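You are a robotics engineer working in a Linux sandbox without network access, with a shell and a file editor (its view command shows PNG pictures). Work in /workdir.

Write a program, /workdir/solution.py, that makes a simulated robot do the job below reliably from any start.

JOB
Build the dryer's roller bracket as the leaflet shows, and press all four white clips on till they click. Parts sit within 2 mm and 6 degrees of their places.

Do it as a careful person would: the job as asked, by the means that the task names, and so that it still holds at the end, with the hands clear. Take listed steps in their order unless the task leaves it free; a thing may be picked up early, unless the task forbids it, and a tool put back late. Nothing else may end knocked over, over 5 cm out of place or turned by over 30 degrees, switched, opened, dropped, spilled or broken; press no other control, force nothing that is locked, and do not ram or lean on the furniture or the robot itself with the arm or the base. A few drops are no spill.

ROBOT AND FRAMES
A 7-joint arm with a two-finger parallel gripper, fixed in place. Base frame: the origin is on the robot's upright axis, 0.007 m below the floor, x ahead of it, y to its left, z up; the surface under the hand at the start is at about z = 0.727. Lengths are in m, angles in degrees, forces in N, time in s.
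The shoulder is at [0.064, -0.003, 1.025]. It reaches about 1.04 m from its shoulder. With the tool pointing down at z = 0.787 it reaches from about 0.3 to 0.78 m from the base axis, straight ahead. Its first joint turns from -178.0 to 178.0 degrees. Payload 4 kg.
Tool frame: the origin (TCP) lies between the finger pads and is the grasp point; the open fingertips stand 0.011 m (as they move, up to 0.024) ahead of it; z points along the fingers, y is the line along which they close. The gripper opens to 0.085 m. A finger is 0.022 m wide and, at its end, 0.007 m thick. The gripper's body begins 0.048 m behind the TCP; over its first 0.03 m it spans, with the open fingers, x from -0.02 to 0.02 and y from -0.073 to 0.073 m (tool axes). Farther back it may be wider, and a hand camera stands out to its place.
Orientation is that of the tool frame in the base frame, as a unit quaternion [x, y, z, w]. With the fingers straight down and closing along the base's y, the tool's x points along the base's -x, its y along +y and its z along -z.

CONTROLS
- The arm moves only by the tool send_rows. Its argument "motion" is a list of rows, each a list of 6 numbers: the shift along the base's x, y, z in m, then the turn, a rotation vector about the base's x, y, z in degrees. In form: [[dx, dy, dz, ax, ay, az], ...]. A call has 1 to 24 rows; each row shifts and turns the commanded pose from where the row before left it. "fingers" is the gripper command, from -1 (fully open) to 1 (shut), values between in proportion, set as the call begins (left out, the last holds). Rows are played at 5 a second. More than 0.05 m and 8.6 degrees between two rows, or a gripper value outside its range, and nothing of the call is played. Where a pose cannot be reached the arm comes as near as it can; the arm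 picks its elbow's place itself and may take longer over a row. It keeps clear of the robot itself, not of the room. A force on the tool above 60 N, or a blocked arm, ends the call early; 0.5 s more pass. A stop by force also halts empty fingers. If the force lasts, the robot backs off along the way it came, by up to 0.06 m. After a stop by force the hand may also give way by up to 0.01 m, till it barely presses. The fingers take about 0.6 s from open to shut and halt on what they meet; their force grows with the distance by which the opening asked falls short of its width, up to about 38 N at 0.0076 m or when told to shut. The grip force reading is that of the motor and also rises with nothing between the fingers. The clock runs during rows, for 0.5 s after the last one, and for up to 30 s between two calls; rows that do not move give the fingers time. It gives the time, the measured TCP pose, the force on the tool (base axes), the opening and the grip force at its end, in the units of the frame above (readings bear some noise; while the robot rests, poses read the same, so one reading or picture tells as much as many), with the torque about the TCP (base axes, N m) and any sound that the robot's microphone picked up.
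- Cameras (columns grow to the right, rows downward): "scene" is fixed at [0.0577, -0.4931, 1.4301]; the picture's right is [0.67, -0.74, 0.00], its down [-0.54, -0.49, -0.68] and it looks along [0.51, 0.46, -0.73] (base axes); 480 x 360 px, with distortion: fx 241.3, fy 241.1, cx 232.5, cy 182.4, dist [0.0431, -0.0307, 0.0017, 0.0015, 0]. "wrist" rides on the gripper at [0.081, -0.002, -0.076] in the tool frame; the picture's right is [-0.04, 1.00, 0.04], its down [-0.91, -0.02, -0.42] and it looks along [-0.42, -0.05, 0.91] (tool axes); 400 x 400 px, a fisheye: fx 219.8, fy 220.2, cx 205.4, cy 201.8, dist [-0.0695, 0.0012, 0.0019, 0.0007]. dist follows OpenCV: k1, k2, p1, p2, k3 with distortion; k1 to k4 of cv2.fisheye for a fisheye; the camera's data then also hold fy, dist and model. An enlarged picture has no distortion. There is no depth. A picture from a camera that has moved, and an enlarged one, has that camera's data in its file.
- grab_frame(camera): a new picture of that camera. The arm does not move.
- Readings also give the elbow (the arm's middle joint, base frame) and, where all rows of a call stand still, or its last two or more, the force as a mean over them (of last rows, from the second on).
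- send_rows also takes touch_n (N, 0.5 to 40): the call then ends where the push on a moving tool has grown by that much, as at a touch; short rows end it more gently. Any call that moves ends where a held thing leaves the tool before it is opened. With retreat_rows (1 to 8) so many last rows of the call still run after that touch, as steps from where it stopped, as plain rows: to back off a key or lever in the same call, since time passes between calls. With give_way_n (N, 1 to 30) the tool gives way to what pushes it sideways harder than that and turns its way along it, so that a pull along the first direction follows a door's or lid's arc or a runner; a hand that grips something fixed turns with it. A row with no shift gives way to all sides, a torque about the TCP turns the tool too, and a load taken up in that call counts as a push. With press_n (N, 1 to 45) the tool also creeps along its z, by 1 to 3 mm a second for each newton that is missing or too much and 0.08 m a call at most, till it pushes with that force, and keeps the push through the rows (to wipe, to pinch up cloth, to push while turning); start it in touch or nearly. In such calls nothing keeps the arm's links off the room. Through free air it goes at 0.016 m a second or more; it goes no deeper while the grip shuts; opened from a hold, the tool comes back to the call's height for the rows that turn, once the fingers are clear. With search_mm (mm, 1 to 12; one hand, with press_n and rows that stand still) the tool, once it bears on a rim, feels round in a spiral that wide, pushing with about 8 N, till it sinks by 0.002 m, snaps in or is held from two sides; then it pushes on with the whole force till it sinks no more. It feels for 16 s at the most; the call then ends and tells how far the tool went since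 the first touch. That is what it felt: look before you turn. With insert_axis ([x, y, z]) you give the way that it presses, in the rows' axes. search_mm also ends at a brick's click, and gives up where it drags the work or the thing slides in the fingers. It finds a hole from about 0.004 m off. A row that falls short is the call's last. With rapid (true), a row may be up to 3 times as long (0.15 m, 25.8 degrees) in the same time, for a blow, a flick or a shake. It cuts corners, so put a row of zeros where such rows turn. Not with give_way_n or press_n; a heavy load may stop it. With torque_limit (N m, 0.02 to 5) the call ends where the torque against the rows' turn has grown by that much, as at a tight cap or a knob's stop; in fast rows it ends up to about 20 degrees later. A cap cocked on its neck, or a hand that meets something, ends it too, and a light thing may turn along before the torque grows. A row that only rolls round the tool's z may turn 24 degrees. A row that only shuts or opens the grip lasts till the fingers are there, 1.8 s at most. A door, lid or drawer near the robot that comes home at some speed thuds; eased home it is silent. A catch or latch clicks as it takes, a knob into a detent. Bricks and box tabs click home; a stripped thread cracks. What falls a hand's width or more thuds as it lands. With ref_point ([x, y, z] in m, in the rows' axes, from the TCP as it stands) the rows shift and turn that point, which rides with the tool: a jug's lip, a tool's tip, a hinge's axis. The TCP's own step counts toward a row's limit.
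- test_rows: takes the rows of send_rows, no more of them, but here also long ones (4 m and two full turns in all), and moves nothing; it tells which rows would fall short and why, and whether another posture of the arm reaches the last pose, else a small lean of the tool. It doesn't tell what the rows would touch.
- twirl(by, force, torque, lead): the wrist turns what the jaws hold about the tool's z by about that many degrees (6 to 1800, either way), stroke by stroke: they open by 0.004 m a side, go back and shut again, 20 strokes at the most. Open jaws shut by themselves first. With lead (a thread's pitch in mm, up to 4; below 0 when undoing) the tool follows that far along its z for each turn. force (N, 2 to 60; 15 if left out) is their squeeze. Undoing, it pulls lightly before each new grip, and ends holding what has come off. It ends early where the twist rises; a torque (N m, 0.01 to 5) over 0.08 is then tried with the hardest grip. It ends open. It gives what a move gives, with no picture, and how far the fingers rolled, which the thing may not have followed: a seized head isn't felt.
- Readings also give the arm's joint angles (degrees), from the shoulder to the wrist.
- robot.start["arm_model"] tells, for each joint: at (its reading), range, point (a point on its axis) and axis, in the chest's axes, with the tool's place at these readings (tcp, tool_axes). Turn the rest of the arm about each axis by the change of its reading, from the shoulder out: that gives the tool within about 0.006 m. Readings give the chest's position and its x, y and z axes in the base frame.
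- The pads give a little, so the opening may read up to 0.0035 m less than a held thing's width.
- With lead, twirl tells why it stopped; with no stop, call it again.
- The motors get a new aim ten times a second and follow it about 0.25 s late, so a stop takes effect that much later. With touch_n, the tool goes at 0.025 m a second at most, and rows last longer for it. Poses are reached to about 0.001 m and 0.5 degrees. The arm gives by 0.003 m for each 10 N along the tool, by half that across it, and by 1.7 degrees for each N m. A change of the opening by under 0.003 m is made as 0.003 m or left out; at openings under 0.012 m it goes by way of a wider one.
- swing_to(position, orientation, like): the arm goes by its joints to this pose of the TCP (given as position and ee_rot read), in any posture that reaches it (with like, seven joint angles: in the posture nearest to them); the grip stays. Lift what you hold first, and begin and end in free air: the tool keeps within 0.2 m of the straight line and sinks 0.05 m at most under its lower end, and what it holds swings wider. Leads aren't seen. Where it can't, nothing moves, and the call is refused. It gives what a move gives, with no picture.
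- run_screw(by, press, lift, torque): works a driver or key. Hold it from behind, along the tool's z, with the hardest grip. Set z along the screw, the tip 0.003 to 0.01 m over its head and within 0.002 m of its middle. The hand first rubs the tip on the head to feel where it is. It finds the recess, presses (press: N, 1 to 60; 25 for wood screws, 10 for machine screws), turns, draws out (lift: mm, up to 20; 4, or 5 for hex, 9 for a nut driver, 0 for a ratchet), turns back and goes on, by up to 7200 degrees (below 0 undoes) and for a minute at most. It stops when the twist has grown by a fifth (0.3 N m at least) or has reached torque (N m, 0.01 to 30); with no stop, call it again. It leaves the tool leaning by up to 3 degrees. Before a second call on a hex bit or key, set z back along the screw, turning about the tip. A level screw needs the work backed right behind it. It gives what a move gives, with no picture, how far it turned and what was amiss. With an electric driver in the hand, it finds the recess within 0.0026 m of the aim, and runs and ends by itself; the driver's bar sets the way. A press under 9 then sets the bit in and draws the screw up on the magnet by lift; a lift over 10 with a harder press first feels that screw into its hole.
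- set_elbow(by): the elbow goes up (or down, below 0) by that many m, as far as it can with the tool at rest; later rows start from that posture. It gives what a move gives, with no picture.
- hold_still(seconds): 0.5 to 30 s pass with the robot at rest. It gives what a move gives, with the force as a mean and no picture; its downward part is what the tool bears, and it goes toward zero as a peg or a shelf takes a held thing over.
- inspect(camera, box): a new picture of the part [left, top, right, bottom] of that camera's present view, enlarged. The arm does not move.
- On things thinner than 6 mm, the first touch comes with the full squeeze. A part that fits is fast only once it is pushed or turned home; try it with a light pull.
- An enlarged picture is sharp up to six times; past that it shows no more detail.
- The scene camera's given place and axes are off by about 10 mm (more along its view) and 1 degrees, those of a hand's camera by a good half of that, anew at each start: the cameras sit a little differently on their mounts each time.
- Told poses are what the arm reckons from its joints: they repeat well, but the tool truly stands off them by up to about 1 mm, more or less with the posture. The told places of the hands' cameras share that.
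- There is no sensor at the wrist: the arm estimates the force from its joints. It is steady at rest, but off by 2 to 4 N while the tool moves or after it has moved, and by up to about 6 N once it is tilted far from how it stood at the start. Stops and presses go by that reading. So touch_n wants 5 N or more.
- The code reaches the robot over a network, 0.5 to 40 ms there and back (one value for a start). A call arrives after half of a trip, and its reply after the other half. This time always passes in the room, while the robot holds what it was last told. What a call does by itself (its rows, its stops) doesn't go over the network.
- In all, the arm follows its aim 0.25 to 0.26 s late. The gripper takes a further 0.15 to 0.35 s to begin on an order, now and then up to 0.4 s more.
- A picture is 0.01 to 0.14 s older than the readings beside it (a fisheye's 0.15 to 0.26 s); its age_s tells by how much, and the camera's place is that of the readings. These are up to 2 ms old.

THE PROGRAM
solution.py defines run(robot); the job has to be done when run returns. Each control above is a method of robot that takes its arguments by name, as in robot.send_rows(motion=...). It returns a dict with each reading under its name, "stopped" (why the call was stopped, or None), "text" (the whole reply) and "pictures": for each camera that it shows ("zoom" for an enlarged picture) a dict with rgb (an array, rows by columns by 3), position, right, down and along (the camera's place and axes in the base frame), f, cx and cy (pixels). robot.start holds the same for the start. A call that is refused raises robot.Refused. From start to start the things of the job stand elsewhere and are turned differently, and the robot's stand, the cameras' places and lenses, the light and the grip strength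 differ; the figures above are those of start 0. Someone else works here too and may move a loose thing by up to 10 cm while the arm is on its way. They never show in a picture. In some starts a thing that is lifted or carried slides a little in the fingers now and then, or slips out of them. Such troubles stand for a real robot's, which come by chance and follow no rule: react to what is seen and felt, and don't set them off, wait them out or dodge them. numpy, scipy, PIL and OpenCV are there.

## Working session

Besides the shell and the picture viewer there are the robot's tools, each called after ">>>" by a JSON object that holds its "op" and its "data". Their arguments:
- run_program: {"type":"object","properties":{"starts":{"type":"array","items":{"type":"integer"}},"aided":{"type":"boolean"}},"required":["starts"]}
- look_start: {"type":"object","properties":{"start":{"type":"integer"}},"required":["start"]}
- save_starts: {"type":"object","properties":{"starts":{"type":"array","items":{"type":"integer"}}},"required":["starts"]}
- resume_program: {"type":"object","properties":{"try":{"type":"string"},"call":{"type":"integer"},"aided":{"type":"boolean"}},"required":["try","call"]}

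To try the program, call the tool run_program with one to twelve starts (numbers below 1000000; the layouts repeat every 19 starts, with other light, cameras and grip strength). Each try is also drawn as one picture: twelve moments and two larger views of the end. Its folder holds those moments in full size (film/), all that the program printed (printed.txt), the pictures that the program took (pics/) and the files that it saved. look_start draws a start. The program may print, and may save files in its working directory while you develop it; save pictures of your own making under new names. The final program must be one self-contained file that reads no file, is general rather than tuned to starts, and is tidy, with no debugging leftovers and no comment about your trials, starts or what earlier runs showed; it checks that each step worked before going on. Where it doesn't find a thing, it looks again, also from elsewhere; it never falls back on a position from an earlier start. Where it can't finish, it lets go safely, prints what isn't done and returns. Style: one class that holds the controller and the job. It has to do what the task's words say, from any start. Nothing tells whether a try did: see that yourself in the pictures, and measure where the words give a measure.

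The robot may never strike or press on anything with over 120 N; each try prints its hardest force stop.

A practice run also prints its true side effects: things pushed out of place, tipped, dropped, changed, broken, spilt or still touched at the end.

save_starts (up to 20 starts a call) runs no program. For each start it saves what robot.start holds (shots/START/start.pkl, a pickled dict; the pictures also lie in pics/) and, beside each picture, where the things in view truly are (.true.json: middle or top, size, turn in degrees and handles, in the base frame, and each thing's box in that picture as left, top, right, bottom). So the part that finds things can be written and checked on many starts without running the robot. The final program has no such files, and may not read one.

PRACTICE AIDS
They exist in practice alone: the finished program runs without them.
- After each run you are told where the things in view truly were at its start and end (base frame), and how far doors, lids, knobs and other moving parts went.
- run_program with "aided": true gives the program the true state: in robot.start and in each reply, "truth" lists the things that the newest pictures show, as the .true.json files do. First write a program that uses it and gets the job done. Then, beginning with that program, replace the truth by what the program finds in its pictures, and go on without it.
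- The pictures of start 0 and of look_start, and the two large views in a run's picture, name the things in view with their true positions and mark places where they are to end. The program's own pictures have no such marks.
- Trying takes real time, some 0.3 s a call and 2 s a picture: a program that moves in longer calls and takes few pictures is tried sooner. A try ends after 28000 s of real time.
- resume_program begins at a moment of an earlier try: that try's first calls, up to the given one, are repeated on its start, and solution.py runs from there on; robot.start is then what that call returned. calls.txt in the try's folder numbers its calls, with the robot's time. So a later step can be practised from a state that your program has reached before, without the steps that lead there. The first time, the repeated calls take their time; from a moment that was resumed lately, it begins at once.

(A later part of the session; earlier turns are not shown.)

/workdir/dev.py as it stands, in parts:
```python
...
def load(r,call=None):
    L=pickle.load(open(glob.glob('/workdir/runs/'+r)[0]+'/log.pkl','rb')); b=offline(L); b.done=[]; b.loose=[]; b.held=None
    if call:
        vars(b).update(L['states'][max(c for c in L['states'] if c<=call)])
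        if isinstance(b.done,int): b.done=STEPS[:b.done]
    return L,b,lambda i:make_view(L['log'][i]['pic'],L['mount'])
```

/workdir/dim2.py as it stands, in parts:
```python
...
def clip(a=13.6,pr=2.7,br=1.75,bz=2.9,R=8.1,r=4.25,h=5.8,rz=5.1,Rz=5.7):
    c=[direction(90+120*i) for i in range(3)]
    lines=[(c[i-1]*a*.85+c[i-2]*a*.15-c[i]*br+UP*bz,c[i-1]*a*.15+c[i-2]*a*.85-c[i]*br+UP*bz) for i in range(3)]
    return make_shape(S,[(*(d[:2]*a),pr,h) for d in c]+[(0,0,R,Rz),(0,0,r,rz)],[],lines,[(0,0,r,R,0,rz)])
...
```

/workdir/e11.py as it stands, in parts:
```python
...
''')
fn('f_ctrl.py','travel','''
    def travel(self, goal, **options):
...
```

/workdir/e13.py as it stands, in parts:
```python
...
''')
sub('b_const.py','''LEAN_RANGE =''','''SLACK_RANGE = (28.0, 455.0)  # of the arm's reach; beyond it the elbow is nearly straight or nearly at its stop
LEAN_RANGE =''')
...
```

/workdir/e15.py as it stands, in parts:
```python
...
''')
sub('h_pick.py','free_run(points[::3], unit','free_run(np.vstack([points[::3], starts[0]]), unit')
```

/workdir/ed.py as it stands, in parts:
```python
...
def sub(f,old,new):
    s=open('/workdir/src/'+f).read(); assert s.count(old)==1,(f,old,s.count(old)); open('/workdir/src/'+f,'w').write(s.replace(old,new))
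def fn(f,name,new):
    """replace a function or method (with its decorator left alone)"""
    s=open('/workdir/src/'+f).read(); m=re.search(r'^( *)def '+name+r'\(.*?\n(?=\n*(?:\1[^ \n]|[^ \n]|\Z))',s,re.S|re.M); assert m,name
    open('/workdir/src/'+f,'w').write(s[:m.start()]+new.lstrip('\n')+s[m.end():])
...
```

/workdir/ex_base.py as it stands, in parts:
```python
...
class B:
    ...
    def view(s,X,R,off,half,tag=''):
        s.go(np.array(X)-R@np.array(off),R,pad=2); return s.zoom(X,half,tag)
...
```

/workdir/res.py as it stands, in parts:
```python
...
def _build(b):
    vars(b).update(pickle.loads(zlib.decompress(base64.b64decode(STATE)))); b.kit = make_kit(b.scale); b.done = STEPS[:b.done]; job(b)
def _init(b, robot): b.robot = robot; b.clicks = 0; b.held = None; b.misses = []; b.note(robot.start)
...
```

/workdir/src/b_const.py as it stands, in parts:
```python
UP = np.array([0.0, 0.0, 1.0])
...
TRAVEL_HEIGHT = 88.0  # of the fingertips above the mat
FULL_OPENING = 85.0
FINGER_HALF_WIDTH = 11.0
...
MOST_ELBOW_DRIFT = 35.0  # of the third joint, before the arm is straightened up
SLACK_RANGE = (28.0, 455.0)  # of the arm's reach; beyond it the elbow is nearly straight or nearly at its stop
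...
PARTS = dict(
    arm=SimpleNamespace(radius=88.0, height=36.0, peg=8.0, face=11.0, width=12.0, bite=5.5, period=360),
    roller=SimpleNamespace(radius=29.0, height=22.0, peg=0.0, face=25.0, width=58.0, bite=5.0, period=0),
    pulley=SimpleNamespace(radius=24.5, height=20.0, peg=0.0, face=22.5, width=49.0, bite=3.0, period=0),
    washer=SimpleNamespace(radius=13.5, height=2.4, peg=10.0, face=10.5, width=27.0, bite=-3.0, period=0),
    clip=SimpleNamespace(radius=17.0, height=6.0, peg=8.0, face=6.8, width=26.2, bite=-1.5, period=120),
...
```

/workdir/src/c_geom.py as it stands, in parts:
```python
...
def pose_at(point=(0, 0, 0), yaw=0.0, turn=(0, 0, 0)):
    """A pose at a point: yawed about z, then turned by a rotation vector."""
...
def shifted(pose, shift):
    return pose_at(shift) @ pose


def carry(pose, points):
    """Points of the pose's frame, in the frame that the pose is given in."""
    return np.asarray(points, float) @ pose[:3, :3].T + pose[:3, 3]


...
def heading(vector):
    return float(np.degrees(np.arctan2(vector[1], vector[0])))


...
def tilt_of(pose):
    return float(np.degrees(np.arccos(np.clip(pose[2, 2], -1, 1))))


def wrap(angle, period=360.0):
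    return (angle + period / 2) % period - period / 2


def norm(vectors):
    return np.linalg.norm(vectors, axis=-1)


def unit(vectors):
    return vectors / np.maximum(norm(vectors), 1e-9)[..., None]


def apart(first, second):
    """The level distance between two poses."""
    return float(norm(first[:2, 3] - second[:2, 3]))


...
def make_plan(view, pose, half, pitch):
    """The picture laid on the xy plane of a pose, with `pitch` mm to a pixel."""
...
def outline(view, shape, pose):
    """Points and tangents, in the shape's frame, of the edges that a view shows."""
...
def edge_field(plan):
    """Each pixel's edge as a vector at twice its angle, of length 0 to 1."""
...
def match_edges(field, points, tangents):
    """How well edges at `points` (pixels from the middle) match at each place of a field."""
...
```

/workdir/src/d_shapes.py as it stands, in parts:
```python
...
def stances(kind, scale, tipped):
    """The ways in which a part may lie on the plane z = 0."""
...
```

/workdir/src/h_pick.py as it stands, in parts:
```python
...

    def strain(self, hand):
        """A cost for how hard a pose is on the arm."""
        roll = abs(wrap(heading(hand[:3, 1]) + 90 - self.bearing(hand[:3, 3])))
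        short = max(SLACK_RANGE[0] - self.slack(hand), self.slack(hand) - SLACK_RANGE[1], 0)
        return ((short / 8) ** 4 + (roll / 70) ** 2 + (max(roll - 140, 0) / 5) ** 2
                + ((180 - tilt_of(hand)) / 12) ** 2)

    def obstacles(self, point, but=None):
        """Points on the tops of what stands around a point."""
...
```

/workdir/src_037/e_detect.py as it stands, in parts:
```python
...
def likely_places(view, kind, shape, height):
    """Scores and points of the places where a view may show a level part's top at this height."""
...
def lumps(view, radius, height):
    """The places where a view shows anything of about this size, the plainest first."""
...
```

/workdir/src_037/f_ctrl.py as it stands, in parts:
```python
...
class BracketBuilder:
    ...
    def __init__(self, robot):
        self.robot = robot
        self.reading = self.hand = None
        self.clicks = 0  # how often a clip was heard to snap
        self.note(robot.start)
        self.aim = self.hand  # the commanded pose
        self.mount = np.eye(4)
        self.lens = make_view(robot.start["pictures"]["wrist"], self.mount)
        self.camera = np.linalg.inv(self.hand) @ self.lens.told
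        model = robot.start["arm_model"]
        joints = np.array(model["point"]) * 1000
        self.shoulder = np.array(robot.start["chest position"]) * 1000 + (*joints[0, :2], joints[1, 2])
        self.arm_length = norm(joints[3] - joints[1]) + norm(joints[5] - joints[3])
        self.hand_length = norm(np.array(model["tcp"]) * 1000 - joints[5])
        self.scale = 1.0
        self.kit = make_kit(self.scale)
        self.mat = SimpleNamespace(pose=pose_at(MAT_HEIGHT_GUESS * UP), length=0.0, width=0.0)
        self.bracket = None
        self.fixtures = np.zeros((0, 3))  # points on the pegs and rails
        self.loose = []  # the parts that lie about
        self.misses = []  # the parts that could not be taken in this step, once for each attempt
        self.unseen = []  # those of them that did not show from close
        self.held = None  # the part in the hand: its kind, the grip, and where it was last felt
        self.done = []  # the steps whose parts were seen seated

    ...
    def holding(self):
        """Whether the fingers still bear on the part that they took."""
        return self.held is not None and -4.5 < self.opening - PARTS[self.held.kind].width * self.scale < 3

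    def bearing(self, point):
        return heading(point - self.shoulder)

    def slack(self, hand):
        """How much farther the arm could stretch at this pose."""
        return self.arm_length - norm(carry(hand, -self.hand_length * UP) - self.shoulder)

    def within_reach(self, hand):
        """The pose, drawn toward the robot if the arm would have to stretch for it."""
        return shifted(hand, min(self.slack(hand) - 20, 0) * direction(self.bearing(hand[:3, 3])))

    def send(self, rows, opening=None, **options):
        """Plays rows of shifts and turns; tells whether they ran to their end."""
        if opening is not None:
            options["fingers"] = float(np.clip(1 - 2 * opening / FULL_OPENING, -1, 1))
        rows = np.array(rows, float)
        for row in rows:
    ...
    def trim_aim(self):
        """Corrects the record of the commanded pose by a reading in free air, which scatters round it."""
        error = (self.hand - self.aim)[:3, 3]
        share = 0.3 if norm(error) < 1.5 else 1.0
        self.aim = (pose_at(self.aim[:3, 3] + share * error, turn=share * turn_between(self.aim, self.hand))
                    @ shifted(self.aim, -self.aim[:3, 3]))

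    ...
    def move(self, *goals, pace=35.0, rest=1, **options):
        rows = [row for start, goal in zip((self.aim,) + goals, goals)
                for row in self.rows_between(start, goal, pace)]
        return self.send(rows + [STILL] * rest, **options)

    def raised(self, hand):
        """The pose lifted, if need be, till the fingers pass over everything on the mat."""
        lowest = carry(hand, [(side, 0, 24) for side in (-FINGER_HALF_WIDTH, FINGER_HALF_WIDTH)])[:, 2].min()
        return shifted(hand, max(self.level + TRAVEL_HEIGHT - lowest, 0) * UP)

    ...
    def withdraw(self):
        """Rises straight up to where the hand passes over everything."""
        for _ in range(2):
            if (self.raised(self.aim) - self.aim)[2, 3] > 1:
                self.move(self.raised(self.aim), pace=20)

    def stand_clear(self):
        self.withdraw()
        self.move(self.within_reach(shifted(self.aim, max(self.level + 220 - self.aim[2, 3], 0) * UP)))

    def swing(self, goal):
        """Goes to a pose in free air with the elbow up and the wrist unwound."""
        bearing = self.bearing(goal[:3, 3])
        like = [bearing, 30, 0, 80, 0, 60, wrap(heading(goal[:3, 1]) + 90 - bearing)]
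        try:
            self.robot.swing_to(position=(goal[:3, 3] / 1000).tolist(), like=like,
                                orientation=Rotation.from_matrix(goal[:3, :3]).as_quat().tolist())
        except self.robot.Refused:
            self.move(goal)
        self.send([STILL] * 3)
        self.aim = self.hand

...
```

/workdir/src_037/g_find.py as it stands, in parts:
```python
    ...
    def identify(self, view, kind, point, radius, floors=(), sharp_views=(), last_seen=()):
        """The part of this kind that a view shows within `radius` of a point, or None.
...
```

View /workdir/v/m.png

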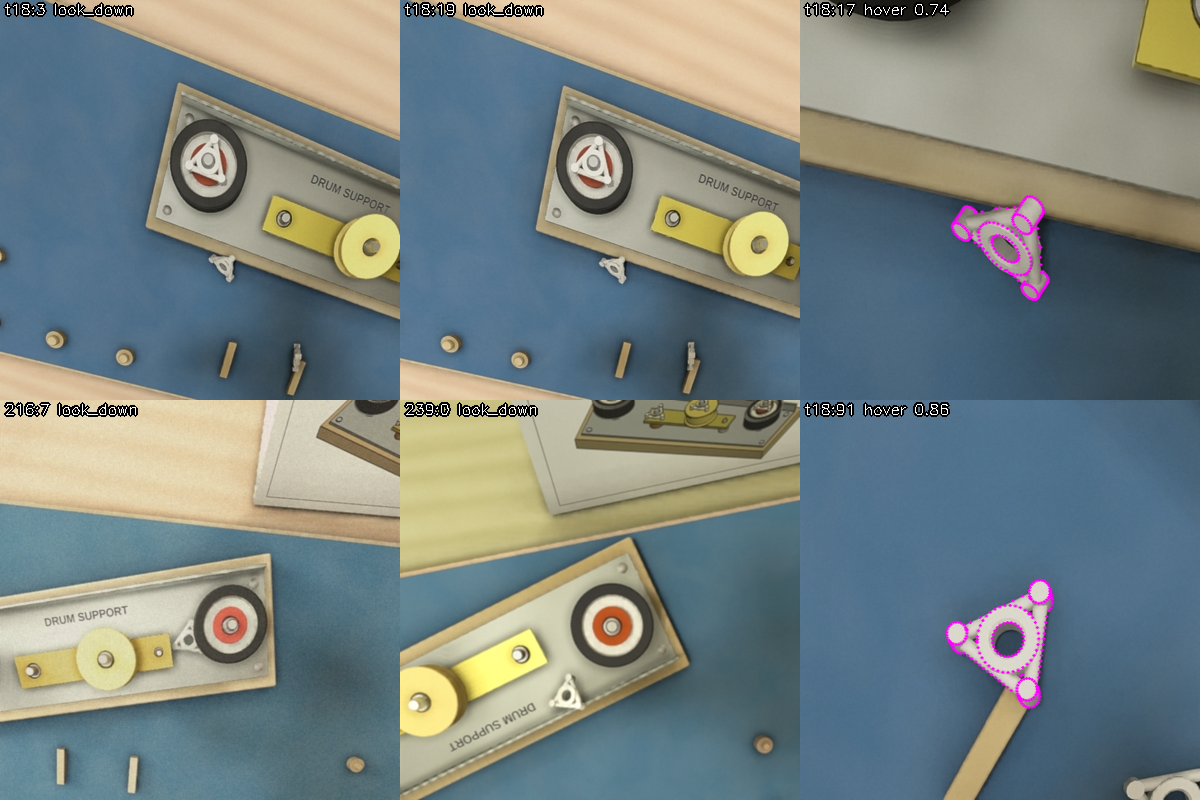

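```bash
cd /workdir && cat src/e_detect.py | sed -n 1,100p
```

```text
# ---------------------------------------------------------------- finding things

def depth_in(mat, points):
    """How far inside the mat's rim some points lie."""
    return np.min((mat.length / 2, mat.width / 2) - np.abs(local(mat.pose, points)[..., :2]), axis=-1)


def red_patches(plan, within):
    """The reddest patches in a part of a plan that are about as large as a washer."""
    red = redness(plan.rgb) * (within & plan.valid)
    level = max(0.6 * ndimage.gaussian_filter(red, 2.5 / plan.pitch).max(), 0.04)
    return [blob for blob in blobs(plan, red > level) if 16 < blob.width <= blob.length < 42]


def washer_edges(view, point, scale):
    """The edges, at scale 1, of the washer nearest a point; None if there is none."""
    plan = make_plan(view, pose_at(point), 60, 0.5)
    reds = red_patches(plan, True)
    if not reds:
        return None
    red = min(reds, key=lambda blob: norm(blob.pose[:3, 3] - point))
    guess = plan.eye + (red.pose[:3, 3] - plan.eye) * 27.4 * scale / red.width - UP
    fit = fit_shape([view], make_kit(scale)["washer"], pose_at(guess), (5, 5, 8, 0, 0, 0))
    if fit.score < 0.6:
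        return None
    fit.edges[0].points = fit.edges[0].points / scale
    return fit.edges[0]


def fit_part(views, kind, shape, pose):
    """Fits a part that lies in any way near a pose."""
    fits = [fit_shape(views, shape, pose, freedom(kind, 3, 4, 5))]
    if kind == "clip" and 10 < tilt_of(pose) < 70:
        fits.append(fit_shape(views, shape, pose, (3, 3, 4, 10, 10, 15), (3, 2, 2, 1.2, 1.2, 0.7, 0.5)))
    if kind == "arm" and fits[0].score < SURE:
        fits += [fit_shape(views, shape, pose @ pose_at(rise * UP, turn=(roll, 0, 0)), freedom(kind, 6, 15, 10),
                           (6, 4, 3, 2, 1.2, 0.7, 0.5)) for rise in (0, 12) for roll in (0, -18, 18)]
    return max(fits, key=score_of)


def ring(radius, z, count=24):
    return np.array([radius * direction(yaw) + z * UP for yaw in np.arange(count) * 360 / count])


def shows(view, point, radius):
    return in_picture(view, project(view, point + ring(radius, 0))).all()


def colour_at(view, points):
    return np.median(sample(view.rgb, project(view, points)[None])[0], axis=0)


def rim_colours(view, shape, pose):
    """The colours just inside and just outside a shape's silhouette, all the way round."""
    hull = cv2.convexHull(project(view, carry(pose, shape.points)).astype(np.float32))[:, 0]
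    hull = np.vstack([hull, hull[:1]])
    lengths = np.r_[0, np.cumsum(norm(np.diff(hull, axis=0)))]
    rim = np.column_stack([np.interp(np.linspace(0, lengths[-1], 32), lengths, axis) for axis in hull.T])
    middle = rim.mean(axis=0)
    return sample(view.rgb, middle + np.multiply.outer((0.86, 1.2), rim - middle)).astype(float)


def is_yellow_strip(view, pose, scale):
    """Whether a view is yellower along an arm's plate than beyond its two ends."""
    def yellowness(*xs):
        return excess(colour_at(view, carry(pose, [(x * scale, 0, 2) for x in xs])), 1, 2)

    return min(yellowness(-60, -50, -40) - yellowness(-97, -105, -113),
               yellowness(16, 24, 32) - yellowness(63, 71, 79)) > 0.04


def has_colour(view, kind, shape, pose, scale):
    """Whether a part of this kind, lying so, would have the colours that the view shows."""
    size = PARTS[kind]
    height = (3.5 if kind == "arm" else size.height) * np.clip(0.5 + unit(local(pose, view.pose[:3, 3]))[2], 0, 1)
    face, inner = (colour_at(view, carry(pose, ring(radius, height) * scale)) for radius in (size.face, 15))
    warmth = excess(face, 0, 2)
    glare = face[0] > 248 and tilt_of(pose) < 20
    dark_rim = face.sum() < 0.65 * inner.sum() or (tilt_of(pose) > 60 and face.max() < 120)
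    if kind == "arm" and tilt_of(pose) > 60:
        return is_yellow_strip(view, pose, scale)
    if kind == "bushing":
        inside, outside = excess(rim_colours(view, shape, pose), 0, 2)
        return warmth > 0.12 - 0.04 * glare and redness(face) < 0.28 and np.percentile(inside - outside, 30) > 0.05
    return dict(washer=redness(face) > 0.1 or (glare and warmth > 0.1), clip=-0.12 < warmth < 0.2, roller=dark_rim,
                arm=warmth > 0.03 or glare, pulley=(warmth > 0.03 or glare) and not dark_rim)[kind]


def likely_places(view, kind, shape, height):
    """Scores and points of the places where a view may show a level part's top at this height."""
    plan = make_plan(view, pose_at((*view.pose[:2, 3], height)), 170, 0.8)
    field = edge_field(plan)
    points, tangents = outline(view, shape, pose_at(plan.points[plan.valid].mean(axis=0) - 1000 * UP))
    scores = np.max([match_edges(field, carry(pose, points) / plan.pitch, carry(pose, tangents))
                     for pose in stances(kind, 1, False)], axis=0)
    if kind == "bushing":
        warmth = ndimage.median_filter(excess(plan.rgb, 0, 2) * (redness(plan.rgb) < 0.22), 3).clip(0.1)
        glow = ndimage.gaussian_filter(ndimage.white_tophat(warmth, 31) * plan.valid, 6)
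        scores = np.maximum(scores * (glow > 0.02), (8 * glow).clip(0, 0.5) + glow)
```

```bash
cd /workdir && sed -n 100,113p src/e_detect.py; sed -n '/^def edge_field/,/^def triangulate/p' src/c_geom.py | head -150; python3 - <<'EOF'
import glob,re,collections
c=collections.Counter()
for f in sorted(glob.glob('/workdir/runs/0[23]*/moves.txt')):
    for l in open(f):
        m=re.search(r'op \S+ \S+ \[([-\d ]+)\]',l)
        j=[int(x) for x in m[1].split()]
        if abs(j[4])>100 or j[5]<8 or 'out of reach' in l: c[f.split('/')[-2]+' '+l.split()[1][:18]+(' OOR' if 'out of reach' in l else '')]+=1
d=collections.defaultdict(list)
for k,v in c.items(): d[k.split()[0]].append(' '.join(k.split()[1:])+f':{v}')
for k,v in d.items(): print(k,' '.join(v)[:170])
EOF
```

```text
        scores = np.maximum(scores * (glow > 0.02), (8 * glow).clip(0, 0.5) + glow)
    peaks = (scores == ndimage.maximum_filter(scores, 25)) & (scores > 0.33)
    return list(zip(scores[peaks], plan.points[peaks]))


def lumps(view, radius, height):
    """The places where a view shows anything of about this size, the plainest first."""
    plan = make_plan(view, pose_at((*view.pose[:2, 3], height)), 170, radius / 8)
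    image = contrast(plan.rgb)
    xx, xy, yy = (20 * ndimage.gaussian_filter(image - image.mean(axis=(0, 1)), (4.5, 4.5, 0), order=(k, 2 - k, 0))
                  for k in range(3))
    strength = np.sum(xx * yy - xy ** 2, axis=2) * plan.valid
    peaks = (strength == ndimage.maximum_filter(strength, 13)) & (strength > 6)
    return list(plan.points[peaks][np.argsort(-strength[peaks])[:14]])
def edge_field(plan):
    """Each pixel's edge as a vector at twice its angle, of length 0 to 1."""
    image = cv2.GaussianBlur(contrast(plan.rgb), (0, 0), 0.8)
    down, right = np.gradient(image, axis=(0, 1))
    field = np.dstack([np.sum(right ** 2 - down ** 2, axis=2), np.sum(2 * right * down, axis=2)])
    field /= (ndimage.maximum_filter(norm(field), 3) + (1.5 * EDGE_STEP) ** 2)[..., None]
    return (field * ndimage.binary_erosion(plan.valid, iterations=2)[..., None]).astype(np.float32)


def match_edges(field, points, tangents):
    """How well edges at `points` (pixels from the middle) match at each place of a field."""
    cells = np.round(points[:, :2]).astype(int)
    half = np.abs(cells).max(axis=0)
    angle = 2 * np.arctan2(tangents[:, 0], -tangents[:, 1])
    stamp = np.zeros((2 * half[1] + 1, 2 * half[0] + 1, 2), np.float32)
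    shares = norm(tangents) / norm(tangents).sum()
    np.add.at(stamp, tuple((cells + half).T[::-1]), (np.array([np.cos(angle), np.sin(angle)]) * shares).T)
    return sum(cv2.filter2D(field[..., k], -1, stamp[..., k], borderType=cv2.BORDER_CONSTANT) for k in (0, 1))


def search_shape(view, shape, poses, radius, pitch):
    """Slides each pose level by up to `radius` to its best match; the best come first."""
    middle = carry(poses[0], shape.points).mean(axis=0)
    size = norm(carry(poses[0], shape.points) - middle).max()
    plan = make_plan(view, pose_at(middle), radius + 1.3 * size, pitch)
    field = edge_field(plan)
    allowed = norm(plan.points - middle) <= radius

    def laid(points):
        rays = points - plan.eye
        return plan.eye + rays * (middle[2] - plan.eye[2]) / rays[:, 2:]

    found = []
    for pose in poses:
        points, tangents = outline(view, shape, pose)
        if len(points) > 8:
            flat = laid(carry(pose, points))
            scores = match_edges(field, (flat - middle) / pitch,
                                 laid(carry(pose, points + 0.1 * tangents)) - flat) * allowed
            best = np.unravel_index(scores.argmax(), scores.shape)
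            found.append(SimpleNamespace(pose=shifted(pose, plan.points[best] - middle),
                                         score=float(scores[best])))
        else:
            found.append(SimpleNamespace(pose=pose, score=0.0))
    return sorted(found, key=lambda match: -match.score)


def distinct(matches):
    """The first few matches at each tilt that do not merely repeat an earlier one."""
    kept = []
    for match in matches:
        alike = [other.pose for other in kept if abs(tilt_of(other.pose) - tilt_of(match.pose)) < 1]
        if len(alike) < 4 and not any(apart(pose, match.pose) < 8 and norm(turn_between(pose, match.pose)) < 8
                                      and abs((pose - match.pose)[2, 3]) < 6 for pose in alike):
            kept.append(match)
    return kept


def triangulate(views, shape, poses, anchor):
020_start12 travel<take<job:1 take<job<_build:1 settle<take<job:1 withdraw<take<job:1
021_start16 calibrate<<genexpr:1
021_start212 calibrate<<genexpr:1 travel<take<mount_ OOR:3 travel<take<mount_:1 take<mount_part<as:1 settle<take<mount_:2 close_on<take<moun:2 withdraw<close_on<:1
021_start231 calibrate<<genexpr:1 travel<take<mount_:1
021_start234 calibrate<<genexpr:1
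021_start247 calibrate<<genexpr:1
021_start256 calibrate<<genexpr:1
021_start257 calibrate<<genexpr:1
022_start204 calibrate<<genexpr:1
022_start205 calibrate<<genexpr:1 travel<examine<tak OOR:12 travel<look_down<l OOR:5 travel<take<mount_ OOR:3 travel<drag<take OOR:3 drag<take<mount_pa OOR:3 travel<look_down<< OOR:12
022_start211 calibrate<<genexpr:1
022_start223 calibrate<<genexpr:1
022_start238 calibrate<<genexpr:1
022_start256 calibrate<<genexpr:1 travel<take<mount_:2
024_start17 calibrate<<genexpr:1
024_start18 calibrate<<genexpr:1 _dropping<mount_pa:4 let_go<mount_part<:1 stand_clear<travel:1 swing<travel<look_:2
024_start205 calibrate<<genexpr:1 settle<take<mount_:1 travel<set_down<mo:2 set_down<mount_par:1 let_go<mount_part<:1 withdraw<let_go<mo:1
024_start216 calibrate<<genexpr:1 _dropping<mount_pa OOR:2
024_start239 calibrate<<genexpr:1
024_start256 calibrate<<genexpr:1 travel<set_down<mo:4 set_down<mount_par:2 let_go<mount_part<:2 withdraw<let_go<mo:2
025_start256 travel<approach<jo:1
029_start211 job<_build:80 settle<job<_build:22 job<_build<<module:40 withdraw<job<_buil:14 stand_clear<finish:1
030_start12 travel<set_down<mo:1 set_down<mount_par:1 let_go<mount_part<:1 withdraw<let_go<mo:1
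032_start12 swing<job<_build OOR:2 travel<job<_build OOR:26 job<_build OOR:41 withdraw<stand_cle OOR:6 withdraw<finish OOR:1
033_start12 travel<job<_build:5 job<_build:10 withdraw<stand_cle:1 stand_clear<job<_b:1 travel<job<_build OOR:3 job<_build OOR:2 withdraw<finish OOR:1 stand_clear<finish OOR:1
034_start12 travel<approach<ta:5 withdraw<stand_cle:2 stand_clear<travel:3 swing<travel<drag<:4 take<t<mount_part:1 settle<take<t:1 close_on<take<t<mo:1 close_on<take<t:1 withdraw<cl
035_start17 calibrate<<genexpr:1
035_start18 calibrate<<genexpr:1 travel<approach<ta:6 take<mount_part<as:5 settle<take<mount_:11 close_on<take<moun:6 withdraw<close_on<:2 lower<put_on<_drop:5 let_go<mount_part<:3 w
035_start205 calibrate<<genexpr:1
035_start216 calibrate<<genexpr:1 travel<set_down<mo:2 set_down<mount_par:1 let_go<mount_part<:1 withdraw<let_go<mo:1 stand_clear<travel:1 swing<travel<look_:2 travel<approach<ta:11 t
035_start239 calibrate<<genexpr:1 travel<approach<ta:20 take<mount_part<as:1 settle<take<mount_:2 withdraw<take<moun:4 travel<approach<ta OOR:44 withdraw<stand_cle:16 stand_clear<trav
035_start256 calibrate<<genexpr:1 travel<set_down<mo:1 set_down<mount_par:1 let_go<mount_part<:2 withdraw<let_go<mo:1 travel<approach<ta:1 take<mount_part<as:1 settle<take<mount_:1 cl
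036_start301 calibrate<<genexpr:1
036_start302 calibrate<<genexpr:1
036_start303 calibrate<<genexpr:1
036_start304 calibrate<<genexpr:1
036_start305 calibrate<<genexpr:1
036_start306 calibrate<<genexpr:1
036_start307 calibrate<<genexpr:1 travel<approach<ta:1 take<mount_part<as:1 settle<take<mount_:1 close_on<take<moun:2 withdraw<close_on<:1 travel<set_down<mo OOR:3 set_down<mount_par 
036_start308 calibrate<<genexpr:1
037_start18 calibrate<<genexpr:1
037_start205 calibrate<<genexpr:1 travel<set_down<mo:2 set_down<mount_par:1 let_go<mount_part<:1 withdraw<let_go<mo:1 stand_clear<travel:2 swing<travel<look_:2 travel<approach<ta OOR:
037_start216 calibrate<<genexpr:1
037_start239 calibrate<<genexpr:1
039_start18 travel<hover<appro:3 withdraw<shove<tak:2 shove<take<mount_p:2 travel<hover<appro OOR:12 withdraw<stand_cle:6 stand_clear<travel OOR:7 swing<travel<hover:16 take<mount_pa
```

```bash
cd /workdir && cat > e16.py <<'EOF'
from ed import *
sub('f_ctrl.py','''        self.arm_length = norm(joints[3] - joints[1]) + norm(joints[5] - joints[3])
''','''        self.upper_arm, self.forearm = norm(joints[3] - joints[1]), norm(joints[5] - joints[3])
''')
fn('f_ctrl.py','slack','''
    def slack(self, hand):
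        """How much farther the arm could stretch at this pose."""
        return self.upper_arm + self.forearm - norm(carry(hand, -self.hand_length * UP) - self.shoulder)

    def wrist_angles(self, hand):
        """The twist, bend and roll of the wrist at a pose, with the elbow up."""
        chord = carry(hand, -self.hand_length * UP) - self.shoulder
        cosine = (self.forearm ** 2 + chord @ chord - self.upper_arm ** 2) / (2 * self.forearm * norm(chord))
        slope = np.degrees(np.arccos(unit(chord)[2]) + np.arccos(np.clip(cosine, -1, 1)))
        turn = (pose_at(yaw=heading(chord)) @ pose_at(turn=(0, slope, 0))).T @ hand
        return heading(turn[:3, 2]), tilt_of(turn), heading(turn[2, :3])
''')
EOF
python3 e16.py; cat > t5.py <<'EOF'
from dev import *
import re
for r in ('036_start307','034_start12','039_start18'):
    L,b,V=load(r); S=L['states'] or load('037_start18')[0]['states']; s=list(S.values())[0]; b.shoulder=s['shoulder']; b.hand_length=s['hand_length']; b.upper_arm=420.8; b.forearm=s['arm_length']-420.8
    J={int(l.split()[0]):[int(x) for x in re.search(r'op \S+ \S+ \[([-\d ]+)\]',l)[1].split()] for l in open(f'runs/{r}/moves.txt')}
    n=0
    for i,e in enumerate(L['log']):
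        h=pose_at(np.array(e['reading']['position'])*1000); h[:3,:3]=Rotation.from_quat(e['reading']['ee_rot']).as_matrix()
        if (i%25==3 or 180-tilt_of(h)>27) and e['call']-1 in J and n<9: n+=1; print(r,i,round(180-tilt_of(h)),np.round(b.wrist_angles(h)),J[e['call']-1])
EOF
python3 t5.py; grep 'set_down' runs/036_start307/moves.txt | cut -c1-260 | head -2; grep SETDOWN runs/036_start307/log.txt
```

```text
036_start307 3 0 [ 0. 53.  1.] [32, 47, -15, 81, 13, 54, -9]
036_start307 9 28 [172.   1. 172.] [40, 33, 1, 120, 24, -1, -24]
036_start307 28 0 [-0. 42. -7.] [50, 31, -2, 108, 2, 42, -8]
036_start307 53 5 [-1. 58. -6.] [22, 52, -17, 66, 17, 59, -16]
036_start307 78 1 [ 0. 58.  5.] [-3, 46, -14, 77, 12, 59, -4]
036_start307 103 0 [-0. 58. -7.] [8, 47, -15, 76, 13, 59, -16]
036_start307 128 0 [-0. 47. 56.] [-29, 39, -27, 96, 22, 50, 37]
036_start307 153 0 [-0. 65.  5.] [11, 54, -19, 61, 16, 67, -5]
154 travel<set_down<mount_part 22 [-115.28  129.55  -60.97]  [645.7 303.1 846.1] F [1.0, 0.3, -1.0] op 20.3 40.8 [ 33  80  -2   2  14 111  46] ['out of reach, approached as far as the arm can: row 4 (row 4: joint 4 at its end (1 is at the shoulder); short by 0
155 travel<set_down<mount_part 19 [-90.84 104.63 -62.48]  [642.6 304.7 845. ] F [0.5, 0.4, 0.0] op 20.3 40.5 [ 33  80  -2   1  14 112  44] ['out of reach, approached as far as the arm can: row 1 (row 1: joint 4 at its end (1 is at the shoulder); short by 0.009
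[153 298s p48] SETDOWN [554.86 407.73 758.62] 0.23 -55.29Traceback (most recent call last):
  File "/workdir/t5.py", line 4, in <module>
    L,b,V=load(r); S=L['states'] or load('037_start18')[0]['states']; s=list(S.values())[0]; b.shoulder=s['shoulder']; b.hand_length=s['hand_length']; b.upper_arm=420.8; b.forearm=s['arm_length']-420.8
          ~~~~^^^
  File "/workdir/dev.py", line 20, in load
    L=pickle.load(open(glob.glob('/workdir/runs/'+r)[0]+'/log.pkl','rb')); b=offline(L); b.done=[]; b.loose=[]; b.held=None
EOFError: Ran out of input
```

```bash
cd /workdir && cat > e17.py <<'EOF'
from ed import *
fn('h_pick.py','strain','''
    def strain(self, hand):
        """A cost for how hard a pose is on the arm."""
        slack, (twist, bend, roll) = self.slack(hand), np.abs(self.wrist_angles(hand))
        elbow = max(SLACK_RANGE[0] - slack, slack - SLACK_RANGE[1], 0) / 8
        wrist = max((twist - 100) / 8, (15 - bend) / 4, (roll - 140) / 5, 0)
        return elbow ** 4 + wrist ** 2 + (roll / 70) ** 2 + ((180 - tilt_of(hand)) / 12) ** 2
''')
fn('f_ctrl.py','travel','''
    def aloft(self, hand):
        """The pose lifted till the arm can swing freely."""
        return self.within_reach(shifted(hand, max(self.level + SWING_HEIGHT - hand[2, 3], 0) * UP))

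    def travel(self, goal, **options):
        """Goes up, across and down to a pose, or by the joints if that way is barred, and comes to rest there."""
        short = 0.0
        for _ in range(3):
            if short > 20 or (abs(self.reading["joint angles"][2]) > MOST_ELBOW_DRIFT and not self.holding()):
                self.stand_clear()
                self.swing(self.aloft(goal))
            stops = [self.raised(pose) for pose in (self.aim, goal)
                     if self.raised(pose)[2, 3] > pose[2, 3] + 3 and apart(self.aim, goal) > 5]
            if self.move(*stops, goal, rest=5, **options):
                self.trim_aim()
                short = norm((goal - self.hand)[:3, 3])
                if short < 2:
                    return
            elif "left the tool" not in self.reading["text"]:
                raise RuntimeError("the arm is blocked: " + self.reading["stopped"])
''')
fn('f_ctrl.py','stand_clear','''
    def stand_clear(self):
        self.withdraw()
        self.move(self.aloft(self.aim))
''')
sub('f_ctrl.py','''        bearing = self.bearing(goal[:3, 3])
        like = [bearing, 30, 0, 80, 0, 60, wrap(heading(goal[:3, 1]) + 90 - bearing)]
''','''        like = [self.bearing(goal[:3, 3]), 30, 0, 80, *self.wrist_angles(goal)]
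''')
sub('b_const.py','''FULL_OPENING =''','''SWING_HEIGHT = 220.0  # of the tool above the mat
FULL_OPENING =''')
EOF
python3 e17.py
sed -i "s/        if isinstance(b.done,int)/        b.upper_arm=420.8; b.forearm=vars(b).get('forearm') or b.arm_length-420.8\n        if isinstance(b.done,int)/" dev.py
sed -i "s/b.done = STEPS\[:b.done\]; job(b)/b.done = STEPS[:b.done]; b.upper_arm = 420.8; b.forearm = vars(b).get('forearm') or b.arm_length - 420.8; job(b)/" res.py
cat > t6.py <<'EOF'
from dev import *
CASES=[('039_start18','037_start18',511,3,(656,120)),('039_start18','037_start18',511,19,(654.8,120)),('039_start18','037_start18',511,33,(656.4,98.7)),('039_start18','037_start18',511,3,(583,40)),('038_start216','037_start216',438,7,(780,52)),('040_start239','037_start239',370,0,(697,18))]
if __name__=='__main__':
  for r,r0,call,i,xy in CASES:
    _,b,_=load(r0,call); L,_,V=load(r); view=V(i); kind='clip'; size=PARTS[kind]; print(r,i,view.rgb.shape)
    pl=[]
    for floor in (size.peg,-12,36.8,59.5): pl+=[(round(float(s),2),floor,round(float(norm(p[:2]-xy)))) for s,p in likely_places(view,kind,b.kit[kind],b.level+(floor+size.height)*b.scale)]
    lu=lumps(view,size.radius,b.level+size.radius)
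    print('  places',len(pl),[p for p in pl if p[2]<25],'lumps',[(k,round(float(norm(p[:2]-xy)))) for k,p in enumerate(lu) if norm(p[:2]-xy)<25])
    fits=[]; _fp=fit_part
    def fit_part(*a):
        f=_fp(*a); fits.append(f); return f
    t=time.time(); p=b.identify(view,kind,np.r_[xy,b.level+17],17); fit_part=_fp
    print('  identify',p and round(p.score,2),round(time.time()-t,1),len(fits),[(round(f.score,2),round(float(f.weakest),2),round(tilt_of(f.pose)),round(float(norm(f.pose[:2,3]-xy)))) for f in sorted(fits,key=lambda f:-f.score)[:4]])
EOF
sed -i 's/^from dev import \*/exec(open("dev.py").read())/' t6.py; python3 t6.py; sed -n '/^def fit_shape/,/^def edge_field/p' src/c_geom.py; sed -n '/^def find_edges/,/^def fit_shape/p' src/c_geom.py | head -60
```

```text
039_start18 3 (400, 400, 3)
  places 2 [] lumps [(9, 19)]
  identify 0.55 2.7 22 [(0.55, 0.4, 92, 9), (0.55, 0.4, 91, 9), (0.55, 0.46, 50, 0), (0.52, 0.47, 65, 0)]
039_start18 19 (400, 400, 3)
  places 1 [] lumps [(8, 19), (13, 24)]
  identify 0.6 2.8 22 [(0.6, 0.57, 54, 0), (0.54, 0.49, 59, 1), (0.54, 0.48, 50, 1), (0.52, 0.45, 63, 1)]
039_start18 33 (400, 400, 3)
  places 1 [] lumps [(9, 19)]
  identify 0.55 2.8 22 [(0.55, 0.52, 65, 0), (0.55, 0.41, 91, 3), (0.55, 0.51, 65, 0), (0.53, 0.49, 65, 1)]
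039_start18 3 (400, 400, 3)
  places 2 [] lumps []
  identify None 2.1 22 [(0.5, 0.27, 91, 13), (0.5, 0.27, 91, 11), (0.48, 0.02, 69, 15), (0.46, 0.25, 89, 17)]
038_start216 7 (400, 400, 3)
  places 0 [] lumps [(13, 20)]
  identify 0.46 2.7 22 [(0.52, 0.01, 89, 17), (0.48, 0.15, 87, 15), (0.48, 0.19, 89, 8), (0.46, 0.37, 47, 5)]
040_start239 0 (400, 400, 3)
  places 3 [(0.37, 8.0, 7), (0.33, -12, 11), (0.33, 36.8, 2)] lumps []
  identify 0.63 2.1 22 [(0.63, 0.56, 34, 5), (0.45, 0.32, 43, 5), (0.44, 0.13, 92, 15), (0.44, 0.09, 92, 13)]
def fit_shape(views, shape, pose, doubt, reaches=(2.0, 1.2, 0.7, 0.5)):
    """Moves a shape onto the edges in some views.

    `doubt` tells how far the pose may be off along and about its own axes. The result's
    score is the share of the shape's outline that was found in place; `weakest` is that
    share among the edges of the direction that fared worst.
    """
    images = [cv2.GaussianBlur(contrast(view.rgb), (0, 0), 0.9) for view in views]
    doubt, state, found = np.asarray(doubt, float), np.zeros(6), []

    def placed(values):
        return pose @ pose_at(values[:3] * doubt[:3], turn=values[3:] * doubt[3:])

    def errors(values):
        where = placed(values)
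        return np.concatenate([edge_errors(edges, where) for edges in found])

    for reach in reaches:
        outlines = [outline(view, shape, placed(state)) for view in views]
        found = [find_edges(view, image, placed(state), *seen, reach)
                 for view, image, seen in zip(views, images, outlines) if len(seen[0]) > 8]
        if not found:
            return SimpleNamespace(pose=pose, score=0.0, weakest=0.0, edges=[])
        weight = np.concatenate([edges.weight for edges in found])
        slack = np.concatenate([np.full(len(edges.points), edges.span / 3) for edges in found])
        now = errors(state)
        slopes = np.column_stack([(errors(state + step) - now) / 0.01 for step in np.eye(6) * 0.01])
        change = np.zeros(6)
        for _ in range(4):
            trust = slopes.T * (0.2 * weight / (1 + ((now + slopes @ change) / slack) ** 2) ** 2)
            change = -np.linalg.solve(trust @ slopes + np.eye(6), trust @ now + state)
        state = state + change
    near = np.concatenate([np.maximum(0.3 * edges.per_mm, 1.2) for edges in found])
    hits, across = weight * np.exp(-(errors(state) / near) ** 4), np.vstack([edges.across for edges in found])
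    weakest = min(np.average(hits, weights=(across @ direction(yaw)[:2]) ** 4 + 1e-9) for yaw in range(0, 180, 15))
    return SimpleNamespace(pose=placed(state), score=float(hits.mean()), weakest=float(weakest), edges=found)


def score_of(fit):
    return fit.score


def edge_field(plan):
def find_edges(view, image, pose, points, tangents, reach):
    """For each model point, the nearest clear edge across it within `reach` mm."""
    placed = carry(pose, points)
    pixels = project(view, placed)
    along = unit(project(view, carry(pose, points + 0.1 * tangents)) - pixels)
    across = along[:, ::-1] * (1, -1)
    per_mm = view.focal[0] / local(view.pose, placed)[:, 2]
    span = max(reach * np.median(per_mm), 2.5)
    steps = np.arange(-int(2 * span) - 2, int(2 * span) + 3) / 2
    ruler = pixels[:, None] + across[:, None] * steps[:, None]
    profile = np.mean([sample(image, ruler + along[:, None] * side) for side in (-3, -1, 1, 3)], axis=0)
    slope = norm(profile[:, 2:] - profile[:, :-2])
    before, here, after = slope[:, :-2], slope[:, 1:-1], slope[:, 2:]
    clear = here ** 2 / (here ** 2 + EDGE_STEP ** 2) * ((here >= before) & (here > after))
    merit = clear * here ** 0.3 * np.exp(-(steps[2:-2] / span) ** 2)
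    best = np.arange(len(points)), merit.argmax(axis=1)
    bend = np.minimum((before - 2 * here + after)[best], -1e-6)
    offset = steps[2:-2][best[1]] + np.clip((before - after)[best] / bend / 4, -0.25, 0.25)
    pixels = pixels + across * offset[:, None]
    row = pixels[:, None] + along[:, None] * np.array([[-1], [0], [1]])
    steep, flat = (np.sum((sample(image, row + way[:, None]) - sample(image, row - way[:, None])) ** 2, axis=(1, 2))
                   for way in (across, along))
    aligned = np.clip(1.4 * (steep - flat) / (steep + flat + 1e-6), 0, 1)
    return SimpleNamespace(view=view, points=points, across=across, per_mm=per_mm, span=span,
                           pixels=pixels, weight=clear[best] * aligned)


def edge_errors(edges, pose, scale=1.0):
    """How many pixels the model's edges lie from the found ones."""
    shown = project(edges.view, carry(pose, edges.points * scale))
    return np.sum((shown - edges.pixels) * edges.across, axis=1)


def fit_shape(views, shape, pose, doubt, reaches=(2.0, 1.2, 0.7, 0.5)):
```

```bash
cd /workdir && grep -h -E '^[0-9]+ shove' runs/038_start216/moves.txt runs/039_start18/moves.txt | grep touch_n | sed "s/the commanded pose.*//" | cut -c1-190 | tr -s ' '; cat > t7.py <<'EOF'
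exec(open("dev.py").read())
from t6 import CASES
CASES+=[('037_start18','037_start18',511,144,(653,130)),('037_start239','037_start239',370,117,(693,18)),('037_start216','037_start216',438,130,(765,50.5))]
for r,r0,call,i,xy in CASES:
    _,b,_=load(r0,call); L,_,V=load(r); view=V(i); kind='clip'; size=PARTS[kind]; shape=b.kit[kind]; t=time.time()
    plan = make_plan(view, pose_at((*view.pose[:2, 3], b.level+20)), 170, 0.8); field=edge_field(plan); out=[]
    for lo,hi in ((0,50),(60,70),(80,100)):
        sc=[]
        for pose in stances(kind,b.scale,False)+stances(kind,b.scale,True):
            if lo<=tilt_of(pose)<hi:
                p,tg=outline(view,shape,shifted(pose,plan.points[plan.valid].mean(axis=0)-1000*UP)); sc.append(match_edges(field,carry(pose,p)/plan.pitch,tg@pose[:3,:3].T))
        s=np.max(sc,0); pk=(s==ndimage.maximum_filter(s,25))&(s>.2); o=np.argsort(-s[pk]); P=plan.points[pk][o]; S=s[pk][o]
        out.append([(k,round(float(S[k]),2),round(float(norm(P[k,:2]-xy)))) for k in range(len(P)) if norm(P[k,:2]-xy)<17][:1]+[round(float(S[min(5,len(S)-1)]),2)])
    w=plan.rgb.min(axis=2).astype(float); g=ndimage.gaussian_filter(ndimage.white_tophat(np.log(w+10),21)*ndimage.binary_erosion(plan.valid,iterations=3),6); g-=ndimage.gaussian_filter(g,12)
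    pk=(g==ndimage.maximum_filter(g,25)); P=plan.points[pk][np.argsort(-g[pk])]
    print(r,i,out,'white',[(k,round(float(norm(P[k,:2]-xy)))) for k in range(len(P)) if norm(P[k,:2]-xy)<17][:1],round(time.time()-t,1))
EOF
python3 t7.py
```

```text
10 shove<take<mount_part 4 [ -0.09 0.04 -15.02] {'touch_n': 8} [754.7 50.2 790.6] F [-1.3, 0.3, -0.2] op 0.0 21.5 [ 7 69 10 36 -10 76 -26] ["stopped in row 4: the force on the tool c
11 shove<take<mount_part 9 [-23.49 -8.55 -5. ] {'touch_n': 14} [732. 41.7 785.3] F [-2.0, -1.7, -2.9] op 0.0 22.0 [ 7 64 10 46 -10 70 -25] 
24 shove<take<mount_part 4 [ -0.03 0.2 -14.98] {'touch_n': 8} [736.7 37.7 781.5] F [-0.9, -0.4, 0.5] op 0.0 26.6 [ 5 65 4 45 -4 70 -8] 
25 shove<take<mount_part 9 [23.3 18.81 0.05] {'touch_n': 14} [755.1 48.1 781.6] F [-1.3, -2.7, -1.2] op 0.0 26.5 [ 5 70 5 34 -4 76 -10] ["stopped in row 9: the force on the tool ch
10 shove<take<mount_part 4 [ 0.02 -0.21 -15.25] {'touch_n': 8} [638.2 158.3 754.8] F [0.0, 1.1, 0.2] op 0.0 35.6 [ 9 57 -13 71 14 53 41] 
11 shove<take<mount_part 9 [ 5.05 -29.44 -0.37] {'touch_n': 14} [643.1 130.4 756.8] F [-2.7, 5.3, 4.3] op 0.0 35.6 [ 6 57 -13 72 14 53 44] 
51 shove<take<mount_part 4 [ 1.08 -0.79 -16.05] {'touch_n': 8} [640.5 128.9 769.7] F [-0.7, 1.0, 1.1] op 0.0 35.6 [ -1 58 -27 71 28 57 52] 
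52 shove<take<mount_part 7 [ 21.9 -13.03 -0.25] {'touch_n': 14} [648.7 122.3 770.6] F [-2.6, 0.1, 4.5] op 0.0 35.2 [ -1 60 -27 68 27 60 54] ["stopped in row 6: the force on the tool c
86 shove<take<mount_part 4 [ -0.08 0.03 -14.98] {'touch_n': 8} [649.7 150.5 754.4] F [-1.2, 1.9, 1.1] op 0.0 31.0 [ 14 58 -2 69 2 54 -11] 
87 shove<take<mount_part 9 [ -5.24 -29.83 -0.16] {'touch_n': 14} [644.7 120.8 754.1] F [-0.7, 3.2, 0.1] op 0.0 30.9 [11 56 -2 72 2 52 -8] 
125 shove<take<mount_part 4 [ -0.03 0.02 -15.25] {'touch_n': 8} [639. 106.8 772.9] F [0.5, 3.2, 1.3] op 0.0 35.3 [-26 66 -54 80 38 49 53] 
126 shove<take<mount_part 8 [22.84 -9.63 0.35] {'touch_n': 14} [651.8 101.4 773.9] F [-2.4, 4.5, 2.3] op 0.0 35.0 [-25 67 -54 75 37 53 55] ["stopped in row 8: the force on the tool cha
141 shove<take<mount_part 4 [ -0.34 -0.23 -15.1 ] {'touch_n': 8} [638.4 104. 770.4] F [-1.6, 2.8, 1.8] op 0.0 35.3 [-10 62 -42 73 42 61 42] 
142 shove<take<mount_part 8 [25.14 -3.66 -0.35] {'touch_n': 14} [650.3 103.5 771.8] F [-2.3, 3.4, 3.5] op 0.0 35.4 [ -9 63 -42 69 42 64 44] ["stopped in row 7: the force on the tool cha
182 shove<take<mount_part 4 [ 0.18 0.13 -14.85] {'touch_n': 8} [670.2 99.9 776.5] F [-1.8, 2.2, 2.4] op 0.0 31.6 [-20 59 -39 81 26 38 40] ["stopped in row 4: the force on the tool c
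183 shove<take<mount_part 7 [-24.9 2.28 0. ] {'touch_n': 14} [645.2 101.6 776.7] F [-0.6, 4.2, 3.1] op 0.0 31.0 [-20 56 -39 87 26 34 38] 
039_start18 3 [[(2, 0.31, 2), 0.24], [(0, 0.3, 3), 0.22], [0.58]] white [(0, 2)] 2.9
039_start18 19 [[(2, 0.3, 2), 0.24], [(0, 0.31, 2), 0.22], [(52, 0.32, 12), 0.59]] white [(0, 1)] 2.9
039_start18 33 [[(4, 0.24, 3), 0.23], [(0, 0.25, 3), 0.22], [(51, 0.32, 14), 0.58]] white [(0, 2)] 2.9
039_start18 3 [[0.24], [(3, 0.22, 15), 0.22], [(23, 0.51, 7), 0.58]] white [(1, 13)] 2.9
038_start216 7 [[(0, 0.34, 4), 0.22], [0.21], [0.64]] white [(12, 10)] 2.8
040_start239 0 [[(0, 0.37, 5), 0.24], [0.2], [(25, 0.42, 8), 0.47]] white [(1, 11)] 2.8
037_start18 144 [[(6, 0.23, 4), 0.23], [(0, 0.28, 3), 0.22], [(63, 0.31, 8), 0.62]] white [(0, 2)] 2.8
037_start239 117 [[(0, 0.39, 2), 0.24], [0.2], [(19, 0.42, 9), 0.47]] white [(4, 6)] 2.7
037_start216 130 [[(0, 0.43, 1), 0.22], [0.2], [(66, 0.35, 13), 0.6]] white [(12, 7)] 2.8
```

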